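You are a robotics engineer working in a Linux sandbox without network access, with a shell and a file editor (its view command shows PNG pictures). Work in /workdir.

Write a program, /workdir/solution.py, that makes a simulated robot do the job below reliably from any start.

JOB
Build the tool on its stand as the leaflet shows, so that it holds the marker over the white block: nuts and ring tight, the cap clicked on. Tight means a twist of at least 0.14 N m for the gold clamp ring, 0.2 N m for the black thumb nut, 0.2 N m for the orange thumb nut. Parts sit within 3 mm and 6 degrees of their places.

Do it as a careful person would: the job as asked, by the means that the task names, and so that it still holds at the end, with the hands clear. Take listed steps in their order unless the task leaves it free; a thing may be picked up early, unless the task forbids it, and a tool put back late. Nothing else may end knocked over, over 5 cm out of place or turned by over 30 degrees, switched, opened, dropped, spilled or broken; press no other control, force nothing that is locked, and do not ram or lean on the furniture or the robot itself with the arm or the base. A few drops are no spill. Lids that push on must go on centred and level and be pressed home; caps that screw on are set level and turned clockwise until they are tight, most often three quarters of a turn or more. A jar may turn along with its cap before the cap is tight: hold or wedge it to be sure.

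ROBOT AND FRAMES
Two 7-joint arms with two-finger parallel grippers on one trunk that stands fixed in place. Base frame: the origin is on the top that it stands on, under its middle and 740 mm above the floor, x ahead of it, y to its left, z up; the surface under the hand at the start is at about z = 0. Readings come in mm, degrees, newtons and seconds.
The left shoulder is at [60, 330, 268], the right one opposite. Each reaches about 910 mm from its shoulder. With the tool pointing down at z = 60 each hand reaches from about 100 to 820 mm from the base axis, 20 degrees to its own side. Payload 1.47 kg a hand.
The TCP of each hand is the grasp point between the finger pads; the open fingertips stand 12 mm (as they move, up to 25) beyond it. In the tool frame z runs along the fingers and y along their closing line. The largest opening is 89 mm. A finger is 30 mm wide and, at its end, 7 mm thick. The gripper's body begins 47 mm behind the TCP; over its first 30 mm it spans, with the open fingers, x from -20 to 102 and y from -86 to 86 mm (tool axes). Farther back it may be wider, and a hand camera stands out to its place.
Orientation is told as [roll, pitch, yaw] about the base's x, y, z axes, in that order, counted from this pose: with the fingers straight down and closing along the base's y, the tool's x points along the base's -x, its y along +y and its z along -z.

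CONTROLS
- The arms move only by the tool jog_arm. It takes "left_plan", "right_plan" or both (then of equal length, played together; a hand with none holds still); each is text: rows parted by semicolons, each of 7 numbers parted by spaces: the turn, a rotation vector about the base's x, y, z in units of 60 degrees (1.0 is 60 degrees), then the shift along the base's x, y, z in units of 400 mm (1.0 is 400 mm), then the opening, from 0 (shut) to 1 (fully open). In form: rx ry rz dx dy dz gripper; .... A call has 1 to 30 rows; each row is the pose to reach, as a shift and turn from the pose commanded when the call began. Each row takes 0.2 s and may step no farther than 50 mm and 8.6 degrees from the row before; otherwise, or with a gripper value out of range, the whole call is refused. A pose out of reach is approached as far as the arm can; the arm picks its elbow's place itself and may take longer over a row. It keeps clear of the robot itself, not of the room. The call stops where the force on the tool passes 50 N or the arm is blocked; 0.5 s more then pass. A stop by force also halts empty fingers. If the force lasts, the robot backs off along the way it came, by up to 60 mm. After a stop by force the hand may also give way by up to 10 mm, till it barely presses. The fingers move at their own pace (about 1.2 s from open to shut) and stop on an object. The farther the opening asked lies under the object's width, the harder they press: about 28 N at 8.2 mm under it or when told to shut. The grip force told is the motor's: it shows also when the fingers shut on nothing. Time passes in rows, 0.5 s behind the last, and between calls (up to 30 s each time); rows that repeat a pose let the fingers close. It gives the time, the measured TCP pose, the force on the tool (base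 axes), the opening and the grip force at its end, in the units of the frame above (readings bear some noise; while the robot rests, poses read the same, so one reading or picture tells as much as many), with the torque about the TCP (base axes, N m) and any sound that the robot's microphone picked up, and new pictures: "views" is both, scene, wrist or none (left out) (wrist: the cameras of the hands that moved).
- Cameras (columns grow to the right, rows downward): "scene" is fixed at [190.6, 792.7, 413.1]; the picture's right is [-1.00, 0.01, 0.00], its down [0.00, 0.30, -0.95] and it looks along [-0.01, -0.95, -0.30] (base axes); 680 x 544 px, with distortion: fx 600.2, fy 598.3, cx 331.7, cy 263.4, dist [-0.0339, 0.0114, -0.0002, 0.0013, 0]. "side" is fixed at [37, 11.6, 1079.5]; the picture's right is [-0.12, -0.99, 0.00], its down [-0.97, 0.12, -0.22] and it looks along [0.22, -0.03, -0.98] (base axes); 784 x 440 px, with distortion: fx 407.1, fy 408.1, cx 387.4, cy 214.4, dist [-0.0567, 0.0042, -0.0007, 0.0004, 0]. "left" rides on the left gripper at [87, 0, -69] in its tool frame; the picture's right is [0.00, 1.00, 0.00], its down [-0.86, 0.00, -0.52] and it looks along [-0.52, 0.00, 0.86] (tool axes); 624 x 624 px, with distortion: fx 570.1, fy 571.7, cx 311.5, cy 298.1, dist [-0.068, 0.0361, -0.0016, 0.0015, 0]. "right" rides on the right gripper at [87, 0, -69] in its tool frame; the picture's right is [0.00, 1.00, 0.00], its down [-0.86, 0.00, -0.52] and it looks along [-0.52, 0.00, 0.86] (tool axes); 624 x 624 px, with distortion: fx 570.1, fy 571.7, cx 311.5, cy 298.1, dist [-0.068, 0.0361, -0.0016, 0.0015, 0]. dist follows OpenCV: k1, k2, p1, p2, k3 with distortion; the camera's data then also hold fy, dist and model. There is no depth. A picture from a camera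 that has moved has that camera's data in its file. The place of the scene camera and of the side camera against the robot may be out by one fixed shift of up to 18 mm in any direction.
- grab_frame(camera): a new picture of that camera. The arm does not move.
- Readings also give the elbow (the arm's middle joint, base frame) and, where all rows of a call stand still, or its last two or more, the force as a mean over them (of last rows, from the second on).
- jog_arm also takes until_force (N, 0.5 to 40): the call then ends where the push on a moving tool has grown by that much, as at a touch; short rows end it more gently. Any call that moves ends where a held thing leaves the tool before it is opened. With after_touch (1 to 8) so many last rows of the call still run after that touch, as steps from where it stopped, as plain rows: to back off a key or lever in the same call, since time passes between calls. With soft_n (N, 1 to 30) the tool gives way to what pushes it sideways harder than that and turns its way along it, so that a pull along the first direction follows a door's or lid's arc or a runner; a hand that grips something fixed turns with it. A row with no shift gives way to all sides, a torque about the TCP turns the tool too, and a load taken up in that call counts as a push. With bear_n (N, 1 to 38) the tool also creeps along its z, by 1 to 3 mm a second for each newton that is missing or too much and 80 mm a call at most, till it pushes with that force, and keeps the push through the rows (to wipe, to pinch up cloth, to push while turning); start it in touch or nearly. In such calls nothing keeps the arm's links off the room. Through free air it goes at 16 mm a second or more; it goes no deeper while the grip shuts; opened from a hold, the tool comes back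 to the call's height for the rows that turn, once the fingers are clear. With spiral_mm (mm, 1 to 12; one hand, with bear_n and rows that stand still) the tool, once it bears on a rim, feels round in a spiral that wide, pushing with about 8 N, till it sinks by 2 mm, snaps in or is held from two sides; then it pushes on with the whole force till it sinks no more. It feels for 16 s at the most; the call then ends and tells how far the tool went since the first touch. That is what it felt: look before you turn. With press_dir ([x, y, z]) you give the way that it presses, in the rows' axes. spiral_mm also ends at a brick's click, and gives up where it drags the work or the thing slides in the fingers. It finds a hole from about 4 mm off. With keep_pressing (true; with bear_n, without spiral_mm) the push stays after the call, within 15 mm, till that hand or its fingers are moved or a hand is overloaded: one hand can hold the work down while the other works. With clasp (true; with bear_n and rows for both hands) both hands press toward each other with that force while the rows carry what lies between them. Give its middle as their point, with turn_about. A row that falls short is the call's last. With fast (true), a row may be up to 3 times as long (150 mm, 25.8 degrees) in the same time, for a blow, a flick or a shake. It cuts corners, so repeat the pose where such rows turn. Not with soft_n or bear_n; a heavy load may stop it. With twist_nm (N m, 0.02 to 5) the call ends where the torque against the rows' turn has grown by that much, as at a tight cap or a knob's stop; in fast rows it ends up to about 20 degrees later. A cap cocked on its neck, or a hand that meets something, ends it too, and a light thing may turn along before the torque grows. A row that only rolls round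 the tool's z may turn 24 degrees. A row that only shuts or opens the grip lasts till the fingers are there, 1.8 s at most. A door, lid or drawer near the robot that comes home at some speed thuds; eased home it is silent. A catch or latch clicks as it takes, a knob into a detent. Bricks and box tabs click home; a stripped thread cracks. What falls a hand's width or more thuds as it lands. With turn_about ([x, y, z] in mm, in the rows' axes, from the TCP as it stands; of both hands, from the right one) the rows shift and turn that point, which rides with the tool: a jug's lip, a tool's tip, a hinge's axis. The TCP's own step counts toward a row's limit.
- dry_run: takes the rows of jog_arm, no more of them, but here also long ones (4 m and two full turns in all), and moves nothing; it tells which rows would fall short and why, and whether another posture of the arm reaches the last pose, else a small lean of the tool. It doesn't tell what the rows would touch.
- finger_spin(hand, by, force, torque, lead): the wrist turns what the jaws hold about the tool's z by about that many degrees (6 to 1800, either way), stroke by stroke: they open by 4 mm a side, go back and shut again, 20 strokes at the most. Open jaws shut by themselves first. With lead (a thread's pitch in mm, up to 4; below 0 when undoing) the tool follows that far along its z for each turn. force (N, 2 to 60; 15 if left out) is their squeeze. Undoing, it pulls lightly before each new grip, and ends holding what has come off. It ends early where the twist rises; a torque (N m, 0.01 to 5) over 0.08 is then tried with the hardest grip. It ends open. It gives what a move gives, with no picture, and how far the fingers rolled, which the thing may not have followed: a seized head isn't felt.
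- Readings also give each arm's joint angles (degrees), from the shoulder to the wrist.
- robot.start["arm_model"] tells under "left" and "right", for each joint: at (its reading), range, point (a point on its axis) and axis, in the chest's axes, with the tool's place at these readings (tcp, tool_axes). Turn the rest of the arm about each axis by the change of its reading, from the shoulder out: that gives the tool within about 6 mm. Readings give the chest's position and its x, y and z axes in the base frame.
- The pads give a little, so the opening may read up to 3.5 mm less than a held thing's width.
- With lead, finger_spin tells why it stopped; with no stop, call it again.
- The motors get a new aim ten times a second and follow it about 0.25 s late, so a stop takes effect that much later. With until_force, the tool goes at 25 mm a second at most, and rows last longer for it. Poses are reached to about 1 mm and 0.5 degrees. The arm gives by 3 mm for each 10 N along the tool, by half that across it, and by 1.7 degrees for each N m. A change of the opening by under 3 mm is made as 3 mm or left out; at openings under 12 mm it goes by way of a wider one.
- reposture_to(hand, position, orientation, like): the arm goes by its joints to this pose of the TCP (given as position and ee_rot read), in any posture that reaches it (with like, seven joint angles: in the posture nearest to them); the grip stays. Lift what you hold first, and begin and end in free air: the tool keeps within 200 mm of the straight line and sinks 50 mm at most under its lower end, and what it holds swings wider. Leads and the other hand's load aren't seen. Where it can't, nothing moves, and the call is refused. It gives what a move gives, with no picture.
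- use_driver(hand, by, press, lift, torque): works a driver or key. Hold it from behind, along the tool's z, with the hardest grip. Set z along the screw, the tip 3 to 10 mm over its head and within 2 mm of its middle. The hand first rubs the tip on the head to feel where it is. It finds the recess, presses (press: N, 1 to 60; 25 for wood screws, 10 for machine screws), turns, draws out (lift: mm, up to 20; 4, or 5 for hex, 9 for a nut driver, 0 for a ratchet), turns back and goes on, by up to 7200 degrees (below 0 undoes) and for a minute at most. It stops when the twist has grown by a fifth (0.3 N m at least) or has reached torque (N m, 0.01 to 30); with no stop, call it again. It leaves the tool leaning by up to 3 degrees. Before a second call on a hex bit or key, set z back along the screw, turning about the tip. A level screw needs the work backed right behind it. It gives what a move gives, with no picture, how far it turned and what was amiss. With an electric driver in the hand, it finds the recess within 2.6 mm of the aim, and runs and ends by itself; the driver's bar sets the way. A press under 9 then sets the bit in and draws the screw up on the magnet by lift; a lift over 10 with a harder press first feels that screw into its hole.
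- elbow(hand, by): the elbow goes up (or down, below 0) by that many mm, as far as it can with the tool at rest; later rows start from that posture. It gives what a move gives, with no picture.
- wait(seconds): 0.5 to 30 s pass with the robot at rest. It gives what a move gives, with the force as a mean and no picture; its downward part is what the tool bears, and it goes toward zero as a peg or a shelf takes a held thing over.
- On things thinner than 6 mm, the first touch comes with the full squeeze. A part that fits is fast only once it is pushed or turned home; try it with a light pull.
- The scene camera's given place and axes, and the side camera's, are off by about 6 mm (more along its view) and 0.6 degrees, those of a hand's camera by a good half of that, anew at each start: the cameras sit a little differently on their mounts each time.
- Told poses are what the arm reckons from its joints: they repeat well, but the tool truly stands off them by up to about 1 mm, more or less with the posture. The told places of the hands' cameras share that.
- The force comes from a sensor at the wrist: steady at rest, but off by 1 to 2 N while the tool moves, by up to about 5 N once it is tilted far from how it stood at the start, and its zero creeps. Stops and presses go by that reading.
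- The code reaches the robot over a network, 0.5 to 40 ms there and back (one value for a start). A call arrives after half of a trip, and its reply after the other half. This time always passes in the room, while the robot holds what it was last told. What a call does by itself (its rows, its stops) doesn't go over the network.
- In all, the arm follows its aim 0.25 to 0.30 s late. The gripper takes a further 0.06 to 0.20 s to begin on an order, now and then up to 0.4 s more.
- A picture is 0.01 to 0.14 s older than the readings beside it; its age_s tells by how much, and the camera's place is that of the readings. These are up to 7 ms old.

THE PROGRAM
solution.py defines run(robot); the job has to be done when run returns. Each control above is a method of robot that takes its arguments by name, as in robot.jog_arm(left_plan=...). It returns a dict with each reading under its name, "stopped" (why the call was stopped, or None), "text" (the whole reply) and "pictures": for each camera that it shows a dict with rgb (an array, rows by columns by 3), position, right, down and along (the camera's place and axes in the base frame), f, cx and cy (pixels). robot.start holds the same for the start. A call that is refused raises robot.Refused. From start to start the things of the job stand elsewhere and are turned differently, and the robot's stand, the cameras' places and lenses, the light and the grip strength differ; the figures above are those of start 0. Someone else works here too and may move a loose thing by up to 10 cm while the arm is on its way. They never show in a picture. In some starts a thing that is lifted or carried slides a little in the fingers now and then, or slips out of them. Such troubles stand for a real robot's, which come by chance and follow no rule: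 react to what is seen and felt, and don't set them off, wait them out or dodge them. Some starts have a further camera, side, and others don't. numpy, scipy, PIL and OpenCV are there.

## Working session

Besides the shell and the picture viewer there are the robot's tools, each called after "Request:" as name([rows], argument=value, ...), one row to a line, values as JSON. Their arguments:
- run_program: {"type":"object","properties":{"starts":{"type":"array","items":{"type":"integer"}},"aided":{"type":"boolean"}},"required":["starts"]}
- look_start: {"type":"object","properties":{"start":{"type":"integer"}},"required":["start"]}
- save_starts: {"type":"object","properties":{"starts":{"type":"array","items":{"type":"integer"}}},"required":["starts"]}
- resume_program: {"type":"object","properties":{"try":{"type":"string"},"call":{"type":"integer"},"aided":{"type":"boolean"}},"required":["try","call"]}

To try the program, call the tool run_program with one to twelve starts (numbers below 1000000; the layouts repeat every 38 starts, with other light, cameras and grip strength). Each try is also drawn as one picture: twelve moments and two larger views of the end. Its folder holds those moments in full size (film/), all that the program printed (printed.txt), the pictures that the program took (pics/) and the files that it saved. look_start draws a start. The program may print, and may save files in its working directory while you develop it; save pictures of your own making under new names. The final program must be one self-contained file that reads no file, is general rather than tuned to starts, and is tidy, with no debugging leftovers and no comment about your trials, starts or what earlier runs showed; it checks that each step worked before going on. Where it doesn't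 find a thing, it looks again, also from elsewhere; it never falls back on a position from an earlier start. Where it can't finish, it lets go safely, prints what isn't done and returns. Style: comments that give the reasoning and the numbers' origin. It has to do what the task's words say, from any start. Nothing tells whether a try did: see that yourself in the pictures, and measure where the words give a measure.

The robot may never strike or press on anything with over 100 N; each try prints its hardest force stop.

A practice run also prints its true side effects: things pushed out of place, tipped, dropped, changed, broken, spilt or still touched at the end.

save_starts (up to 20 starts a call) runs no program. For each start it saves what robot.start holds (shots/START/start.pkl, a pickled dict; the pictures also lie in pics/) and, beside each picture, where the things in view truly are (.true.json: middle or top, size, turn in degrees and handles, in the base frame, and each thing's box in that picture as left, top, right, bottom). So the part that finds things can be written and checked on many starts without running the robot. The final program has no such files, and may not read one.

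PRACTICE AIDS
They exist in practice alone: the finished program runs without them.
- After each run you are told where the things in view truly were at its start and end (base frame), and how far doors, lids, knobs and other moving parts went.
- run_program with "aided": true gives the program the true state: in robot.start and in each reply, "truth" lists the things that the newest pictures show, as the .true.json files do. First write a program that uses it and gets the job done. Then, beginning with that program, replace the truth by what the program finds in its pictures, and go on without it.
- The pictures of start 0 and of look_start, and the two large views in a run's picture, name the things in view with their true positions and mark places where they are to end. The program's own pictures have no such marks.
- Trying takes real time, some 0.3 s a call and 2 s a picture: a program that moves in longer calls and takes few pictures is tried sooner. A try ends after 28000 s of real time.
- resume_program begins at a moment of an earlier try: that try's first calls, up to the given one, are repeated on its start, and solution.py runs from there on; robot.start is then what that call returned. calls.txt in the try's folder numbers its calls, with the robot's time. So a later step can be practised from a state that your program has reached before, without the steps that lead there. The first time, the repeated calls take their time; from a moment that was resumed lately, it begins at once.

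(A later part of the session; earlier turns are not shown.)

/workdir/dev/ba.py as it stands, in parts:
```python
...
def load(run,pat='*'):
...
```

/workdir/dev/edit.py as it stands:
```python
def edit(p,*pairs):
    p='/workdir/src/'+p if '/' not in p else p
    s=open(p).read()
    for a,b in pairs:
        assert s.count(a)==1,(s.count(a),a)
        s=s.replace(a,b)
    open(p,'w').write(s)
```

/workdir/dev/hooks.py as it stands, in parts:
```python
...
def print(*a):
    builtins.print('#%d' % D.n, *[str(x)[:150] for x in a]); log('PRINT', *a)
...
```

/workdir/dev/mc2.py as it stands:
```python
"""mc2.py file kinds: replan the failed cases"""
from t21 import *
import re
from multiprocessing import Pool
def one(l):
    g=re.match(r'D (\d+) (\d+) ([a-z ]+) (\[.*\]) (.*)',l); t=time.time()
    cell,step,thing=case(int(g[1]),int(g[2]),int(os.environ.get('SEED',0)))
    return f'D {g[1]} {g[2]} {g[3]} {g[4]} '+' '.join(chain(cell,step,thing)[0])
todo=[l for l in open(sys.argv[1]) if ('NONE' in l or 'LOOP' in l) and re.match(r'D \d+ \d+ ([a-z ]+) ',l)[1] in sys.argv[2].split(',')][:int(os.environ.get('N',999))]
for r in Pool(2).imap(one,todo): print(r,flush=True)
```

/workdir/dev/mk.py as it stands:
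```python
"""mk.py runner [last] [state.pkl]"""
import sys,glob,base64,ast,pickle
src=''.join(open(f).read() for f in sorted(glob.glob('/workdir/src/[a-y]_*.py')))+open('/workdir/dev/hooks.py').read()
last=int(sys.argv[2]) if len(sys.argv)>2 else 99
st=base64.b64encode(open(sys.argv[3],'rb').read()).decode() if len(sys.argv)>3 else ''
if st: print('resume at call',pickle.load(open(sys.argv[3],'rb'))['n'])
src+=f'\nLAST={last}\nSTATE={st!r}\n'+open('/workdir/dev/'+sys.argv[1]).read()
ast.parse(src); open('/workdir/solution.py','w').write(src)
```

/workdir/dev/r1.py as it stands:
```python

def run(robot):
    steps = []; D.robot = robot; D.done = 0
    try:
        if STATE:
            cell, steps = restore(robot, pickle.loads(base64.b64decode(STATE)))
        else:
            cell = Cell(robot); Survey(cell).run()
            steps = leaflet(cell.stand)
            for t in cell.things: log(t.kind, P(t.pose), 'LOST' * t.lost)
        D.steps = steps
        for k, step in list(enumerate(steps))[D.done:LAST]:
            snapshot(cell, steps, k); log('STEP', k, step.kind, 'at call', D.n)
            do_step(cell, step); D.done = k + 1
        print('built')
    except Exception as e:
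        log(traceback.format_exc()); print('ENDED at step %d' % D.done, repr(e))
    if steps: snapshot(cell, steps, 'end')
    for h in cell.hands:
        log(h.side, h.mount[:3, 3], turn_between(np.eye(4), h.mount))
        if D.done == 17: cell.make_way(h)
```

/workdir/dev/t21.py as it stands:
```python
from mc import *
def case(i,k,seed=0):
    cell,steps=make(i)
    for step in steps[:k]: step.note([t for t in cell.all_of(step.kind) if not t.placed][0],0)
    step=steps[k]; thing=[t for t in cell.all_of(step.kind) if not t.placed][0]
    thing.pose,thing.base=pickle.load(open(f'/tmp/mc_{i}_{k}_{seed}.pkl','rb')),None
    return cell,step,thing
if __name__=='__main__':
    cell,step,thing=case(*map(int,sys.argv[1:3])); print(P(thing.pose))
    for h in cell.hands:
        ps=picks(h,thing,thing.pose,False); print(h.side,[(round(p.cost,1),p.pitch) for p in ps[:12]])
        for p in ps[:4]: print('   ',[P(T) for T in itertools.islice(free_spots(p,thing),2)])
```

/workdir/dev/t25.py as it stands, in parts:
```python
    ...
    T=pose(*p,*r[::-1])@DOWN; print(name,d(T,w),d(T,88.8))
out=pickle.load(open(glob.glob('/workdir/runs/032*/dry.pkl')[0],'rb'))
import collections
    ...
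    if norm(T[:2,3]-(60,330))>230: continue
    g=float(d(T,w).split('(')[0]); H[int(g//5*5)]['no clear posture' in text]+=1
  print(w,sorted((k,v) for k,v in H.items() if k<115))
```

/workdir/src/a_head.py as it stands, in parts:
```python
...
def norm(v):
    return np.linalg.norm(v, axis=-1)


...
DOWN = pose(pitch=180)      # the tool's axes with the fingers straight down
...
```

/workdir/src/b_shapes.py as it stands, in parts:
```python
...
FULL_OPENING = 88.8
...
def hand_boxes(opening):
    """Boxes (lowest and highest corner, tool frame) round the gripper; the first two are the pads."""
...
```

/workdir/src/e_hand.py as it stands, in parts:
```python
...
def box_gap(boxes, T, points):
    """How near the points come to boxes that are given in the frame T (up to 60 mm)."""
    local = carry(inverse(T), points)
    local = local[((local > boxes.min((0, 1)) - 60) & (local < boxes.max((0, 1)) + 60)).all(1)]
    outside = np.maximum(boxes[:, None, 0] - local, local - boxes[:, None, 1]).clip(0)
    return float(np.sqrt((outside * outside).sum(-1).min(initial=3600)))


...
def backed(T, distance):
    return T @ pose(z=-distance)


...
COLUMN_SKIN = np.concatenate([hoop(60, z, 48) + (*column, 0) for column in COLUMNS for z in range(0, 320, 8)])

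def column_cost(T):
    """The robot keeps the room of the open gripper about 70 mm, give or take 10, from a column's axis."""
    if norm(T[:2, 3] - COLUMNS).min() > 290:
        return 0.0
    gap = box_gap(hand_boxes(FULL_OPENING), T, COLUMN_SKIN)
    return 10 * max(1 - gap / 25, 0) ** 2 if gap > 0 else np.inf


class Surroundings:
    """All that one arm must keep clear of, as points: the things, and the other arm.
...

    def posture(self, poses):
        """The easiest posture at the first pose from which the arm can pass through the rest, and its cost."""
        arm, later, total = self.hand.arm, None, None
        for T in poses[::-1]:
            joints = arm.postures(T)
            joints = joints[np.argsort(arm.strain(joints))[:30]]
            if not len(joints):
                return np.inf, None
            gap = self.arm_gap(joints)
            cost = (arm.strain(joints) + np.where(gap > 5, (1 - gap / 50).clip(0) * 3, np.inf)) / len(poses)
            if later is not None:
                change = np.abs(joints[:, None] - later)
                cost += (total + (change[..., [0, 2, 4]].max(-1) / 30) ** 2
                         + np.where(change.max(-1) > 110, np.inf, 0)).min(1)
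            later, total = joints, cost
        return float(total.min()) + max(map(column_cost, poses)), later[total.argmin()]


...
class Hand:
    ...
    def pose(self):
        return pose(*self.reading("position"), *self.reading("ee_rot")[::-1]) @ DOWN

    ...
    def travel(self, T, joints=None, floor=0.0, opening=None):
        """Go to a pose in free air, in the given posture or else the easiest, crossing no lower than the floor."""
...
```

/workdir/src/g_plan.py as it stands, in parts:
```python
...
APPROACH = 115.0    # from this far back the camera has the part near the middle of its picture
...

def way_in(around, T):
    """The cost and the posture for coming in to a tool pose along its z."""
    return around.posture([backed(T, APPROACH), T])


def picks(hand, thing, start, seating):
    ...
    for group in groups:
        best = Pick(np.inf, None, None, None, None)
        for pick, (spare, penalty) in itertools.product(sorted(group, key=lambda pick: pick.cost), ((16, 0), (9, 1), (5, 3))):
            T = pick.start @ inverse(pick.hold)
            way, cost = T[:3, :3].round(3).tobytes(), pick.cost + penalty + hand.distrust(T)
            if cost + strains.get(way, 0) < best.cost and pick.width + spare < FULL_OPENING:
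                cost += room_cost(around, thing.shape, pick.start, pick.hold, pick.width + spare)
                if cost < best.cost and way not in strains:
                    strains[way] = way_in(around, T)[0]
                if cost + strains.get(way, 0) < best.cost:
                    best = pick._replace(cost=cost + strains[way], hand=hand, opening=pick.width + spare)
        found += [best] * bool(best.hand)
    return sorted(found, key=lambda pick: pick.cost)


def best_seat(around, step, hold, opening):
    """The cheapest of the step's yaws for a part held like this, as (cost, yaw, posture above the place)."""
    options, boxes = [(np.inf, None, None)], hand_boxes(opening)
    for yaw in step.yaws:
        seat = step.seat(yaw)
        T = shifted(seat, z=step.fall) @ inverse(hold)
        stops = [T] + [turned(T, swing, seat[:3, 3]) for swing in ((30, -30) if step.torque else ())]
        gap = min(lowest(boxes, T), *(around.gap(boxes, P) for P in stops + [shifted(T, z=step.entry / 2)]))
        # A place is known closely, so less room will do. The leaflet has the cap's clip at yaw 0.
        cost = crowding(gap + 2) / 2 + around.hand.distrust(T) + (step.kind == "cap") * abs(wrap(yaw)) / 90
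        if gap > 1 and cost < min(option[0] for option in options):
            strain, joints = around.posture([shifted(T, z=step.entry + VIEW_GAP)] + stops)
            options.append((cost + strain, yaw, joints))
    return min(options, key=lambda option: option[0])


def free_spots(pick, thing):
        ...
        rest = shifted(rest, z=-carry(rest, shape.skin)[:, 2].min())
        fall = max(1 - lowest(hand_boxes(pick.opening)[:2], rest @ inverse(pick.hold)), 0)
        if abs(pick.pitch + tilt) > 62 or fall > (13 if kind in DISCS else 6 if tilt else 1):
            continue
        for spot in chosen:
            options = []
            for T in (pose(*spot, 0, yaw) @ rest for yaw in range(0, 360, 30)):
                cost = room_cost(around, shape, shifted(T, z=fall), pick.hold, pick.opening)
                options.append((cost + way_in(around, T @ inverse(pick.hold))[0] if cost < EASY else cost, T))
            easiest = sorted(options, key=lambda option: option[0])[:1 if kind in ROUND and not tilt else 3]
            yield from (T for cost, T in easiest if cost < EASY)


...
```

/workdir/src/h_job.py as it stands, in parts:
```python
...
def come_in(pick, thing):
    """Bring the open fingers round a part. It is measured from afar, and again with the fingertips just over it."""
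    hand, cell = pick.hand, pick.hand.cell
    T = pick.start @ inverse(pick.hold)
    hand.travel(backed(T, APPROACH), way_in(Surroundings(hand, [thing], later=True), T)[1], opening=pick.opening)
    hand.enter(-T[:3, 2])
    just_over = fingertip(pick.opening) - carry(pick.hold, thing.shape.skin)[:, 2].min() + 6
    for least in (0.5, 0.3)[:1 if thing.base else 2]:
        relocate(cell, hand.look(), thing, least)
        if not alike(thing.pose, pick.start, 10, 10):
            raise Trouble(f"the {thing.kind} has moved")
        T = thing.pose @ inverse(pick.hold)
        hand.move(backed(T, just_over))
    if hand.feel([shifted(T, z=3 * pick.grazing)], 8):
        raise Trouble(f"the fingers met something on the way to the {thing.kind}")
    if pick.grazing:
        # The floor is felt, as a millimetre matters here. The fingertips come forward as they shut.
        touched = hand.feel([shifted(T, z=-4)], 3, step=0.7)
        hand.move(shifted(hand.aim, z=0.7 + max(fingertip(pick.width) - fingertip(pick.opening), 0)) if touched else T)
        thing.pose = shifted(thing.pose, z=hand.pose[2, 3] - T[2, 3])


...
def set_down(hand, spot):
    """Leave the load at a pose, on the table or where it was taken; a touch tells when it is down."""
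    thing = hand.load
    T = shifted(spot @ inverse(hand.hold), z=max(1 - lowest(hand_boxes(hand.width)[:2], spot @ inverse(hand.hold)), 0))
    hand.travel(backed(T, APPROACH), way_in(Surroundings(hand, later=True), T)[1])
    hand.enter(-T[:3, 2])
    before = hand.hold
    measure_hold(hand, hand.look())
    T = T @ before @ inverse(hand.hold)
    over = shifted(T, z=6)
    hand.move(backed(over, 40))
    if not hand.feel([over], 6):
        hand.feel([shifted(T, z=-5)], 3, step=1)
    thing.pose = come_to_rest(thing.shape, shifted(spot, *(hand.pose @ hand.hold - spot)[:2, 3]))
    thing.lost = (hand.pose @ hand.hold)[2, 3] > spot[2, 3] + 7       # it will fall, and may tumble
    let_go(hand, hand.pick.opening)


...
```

```bash
cd /workdir/dev; cat > t26.py <<'E'
from fake import *
from scipy.optimize import minimize
out=pickle.load(open(glob.glob('/workdir/runs/032*/dry.pkl')[0],'rb'))
import collections,re
print(collections.Counter(re.sub(r'[\d.]+','N',t)[-110:] for _,t,_ in out).most_common(6))
D=[(T,'no clear posture' in t) for T,t,_ in out if norm(T[:2,3]-(60,330))<230]
Ts=np.array([T for T,_ in D]); y=np.array([b for _,b in D])
def dist(Ts,p): 
    w=Ts[:,:3,:3]@p+Ts[:,:3,3]; return norm(w[:,:2]-(60,330*np.sign(w[0,1])))
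def margin(Ts,q):
    S=[]
    for a,z,r in q[:6].reshape(2,3): S+=[dist(Ts,np.array([0,s*a,z]))-r for s in(-1,1)]
    S.append(dist(Ts,np.array([q[6],0,q[7]]))-q[8]); S.append(dist(Ts,np.array([0,0,q[9]]))-q[10])
    return np.min(S,0)
def loss(q,t): return np.logaddexp(0,margin(Ts,q)*np.where(y,1,-1)/t).clip(0,6).sum()
best=None
rng=np.random.default_rng(0)
for k in range(12):
    q=np.array([45,0,80,55,-50,85,90,-80,80,-120,100.])+rng.normal(size=11)*8
    for t in (5,2,1): q=minimize(loss,q,(t,),method='Powell').x
    e=((margin(Ts,q)<0)!=y).sum()
    if best is None or e<best[0]: best=e,q
e,q=best; print(e,len(y),q)
for name,p,r,w in (('11 ok',(193.8,272,48.4),(0,0,-114.8),32.5),('13 stop',(136.1,213.1,116.8),(0,0,-153.6),63.6),('13 stop',(137,212.2,158.4),(0,0,26.1),63.6),('12 stop',(179.7,-277.9,69.1),(.1,-44.9,-94.4),71.7),('12 stop',(180.1,-277.6,69.3),(.1,45,85.8),71.7)):
    print(name,margin((pose(*p,*r[::-1])@DOWN)[None],q))
print(np.sort(margin(Ts,q)[(margin(Ts,q)<0)!=y]))
E
time python t26.py
```

```text
[('every row is in reach', 285), ('its end (N is at the shoulder); short by N mm and N degrees; another posture of the arm reaches the last pose)', 211), ("rm would meet the robot's body; short by N mm and N degrees; another posture of the arm reaches the last pose)", 47), ('osture reaches the last pose from here; it does with the tool turned by [N, N, N] degrees about the base axes)', 26), ('sture reaches the last pose from here; it does with the tool turned by [-N, N, N] degrees about the base axes)', 23), ("rm would meet the robot's body; short by N mm and N degrees; no clear posture reaches the last pose from here)", 21)]
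21 498 [  49.48    1.5    91.02   76.75  -59.28   81.07   91.65 -169.08   87.12  -78.69  124.42]
11 ok [-11.94]
13 stop [-17.19]
13 stop [-15.81]
12 stop [-1.91]
12 stop [-1.45]
[-8.63 -3.32 -1.54 -1.31 -0.56 -0.33  0.38  0.4   1.51  1.63  2.97  7.1   7.66  8.91  9.72 10.74 25.51 26.04 36.01 54.38 55.2 ]
real	0m12.799s
user	0m9.203s
sys	0m0.039s
```

```bash
cd /workdir; cat > /tmp/e.py <<'E'
import sys; sys.path.insert(0,'/workdir/dev')
from edit import edit
edit('e_hand.py',('''def column_cost(T):
    """The robot keeps the room of the open gripper about 70 mm, give or take 10, from a column's axis."""''','''def column_cost(T, opening):
    """The robot keeps a gripper 70 mm, give or take 10, from a column's axis."""'''),
('box_gap(hand_boxes(FULL_OPENING), T, COLUMN_SKIN)','box_gap(hand_boxes(opening), T, COLUMN_SKIN)'),
('def posture(self, poses):','def posture(self, poses, opening=FULL_OPENING):'),
('max(map(column_cost, poses))','max(column_cost(T, opening) for T in poses)'))
edit('g_plan.py',('def way_in(around, T):','def way_in(around, T, opening):'),('around.posture([backed(T, APPROACH), T])','around.posture([backed(T, APPROACH), T], opening)'),
('strains[way] = way_in(around, T)[0]','strains[way] = way_in(around, T, pick.width + spare)[0]'),
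('way_in(around, T @ inverse(pick.hold))[0]','way_in(around, T @ inverse(pick.hold), pick.opening)[0]'),
('+ stops)\n            options','+ stops, opening)\n            options'))
edit('h_job.py',('''    hand.travel(backed(T, APPROACH), way_in(Surroundings(hand, [thing], later=True), T)[1], opening=pick.opening)
''','''    joints = way_in(Surroundings(hand, [thing], later=True), T, pick.opening)[1]
    hand.travel(backed(T, APPROACH), joints, opening=pick.opening)
'''),('way_in(Surroundings(hand, later=True), T)[1]','way_in(Surroundings(hand, later=True), T, hand.pick.opening)[1]'))
E
python /tmp/e.py; grep -n "way_in" -r src | cut -c1-150; pkill -f dev/mc.py; cd dev; (python mc.py n 11 13 | cut -c1-250) & python mc.py n 12 19 | cut -c1-250; wait
```

```text
src/g_plan.py:107:def way_in(around, T, opening):
src/g_plan.py:137:                    strains[way] = way_in(around, T, pick.width + spare)[0]
src/g_plan.py:186:                options.append((cost + way_in(around, T @ inverse(pick.hold), pick.opening)[0] if cost < EASY else cost, T))
src/h_job.py:31:    joints = way_in(Surroundings(hand, [thing], later=True), T, pick.opening)[1]
src/h_job.py:83:    hand.travel(backed(T, APPROACH), way_in(Surroundings(hand, later=True), T, hand.pick.opening)[1])
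N 11 mou l2.7 | blo r6.7 | pos l0.1 | pos r0.1 | bod l9.8 | bla l0.6,Tl0.6:180 | bla l1.2,Tl1.2:45 | rod r0.5,P0.5 | rod r0.8,P0.5 | car r0.7 | spr r1.0 | spr r1.2 | pla r0.4 | ora l0.7,Tl0.7:180 | mar r0.6,P0.0 | rin r2.7,Tr0.8:60 | cap r0.8,P0.0
N 13 mou l1.5 | blo r0.0 | pos l1.5 | pos l1.4 | bod l1.6 | bla l0.9,Tl0.9:180 | bla l1.5,Tl1.5:45 | rod l0.5,P0.5 | rod r0.8,P0.5 | car l9.8/-30,r0.7 | spr l1.0 | spr r1.2 | pla r7.8/-30,l0.3 | ora l0.8,Tl0.7:180 | mar l0.6,P0.0 | rin l0.8,Tl0.8:60 
N 12 mou r8.1/-30,r1.0 | blo r11.0/-30,r0.0 | pos l0.1 | pos l3.5 | bod l8.8 | bla l0.6,Tr0.6:180 | bla l8.4/-30,l1.2,Tl1.2:45 | rod l0.5,P0.5 | rod l0.8,P0.5 | car r3.2 | spr l1.0 | spr l1.2 | pla l0.3 | ora l0.7,Tl0.7:180 | mar r0.6,P0.0 | rin r2.7
N 19 mou r8.2/-30,r1.0 | blo r0.0 | pos r0.1 | pos l0.1 | bod r8.5,r2.5 | bla l0.6,Tl0.6:180 | bla l8.0/-15,r1.2,Tr1.2:40 | rod r0.5,P0.5 | rod r0.8,P0.5 | car r7.7 | spr r1.0 | spr r1.2 | pla l0.3 | ora l8.6/-30,r0.7,Tr0.7:180 | mar r0.6,P0.0 | rin 
```

```bash
cd /workdir; python dev/mk.py r1.py 99; cd dev; (nohup python mc2.py /tmp/mc_d.txt "black nut,orange nut,body,carriage" > /tmp/mc2_out.txt 2>&1; SEED=100 nohup python mc.py d $(seq 0 2 37) > /tmp/mc_d100a.txt 2>&1) > /dev/null 2>&1 & (SEED=100 nohup python mc.py d $(seq 1 2 37) > /tmp/mc_d100b.txt 2>&1 &)
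```

```text
(no output)
```

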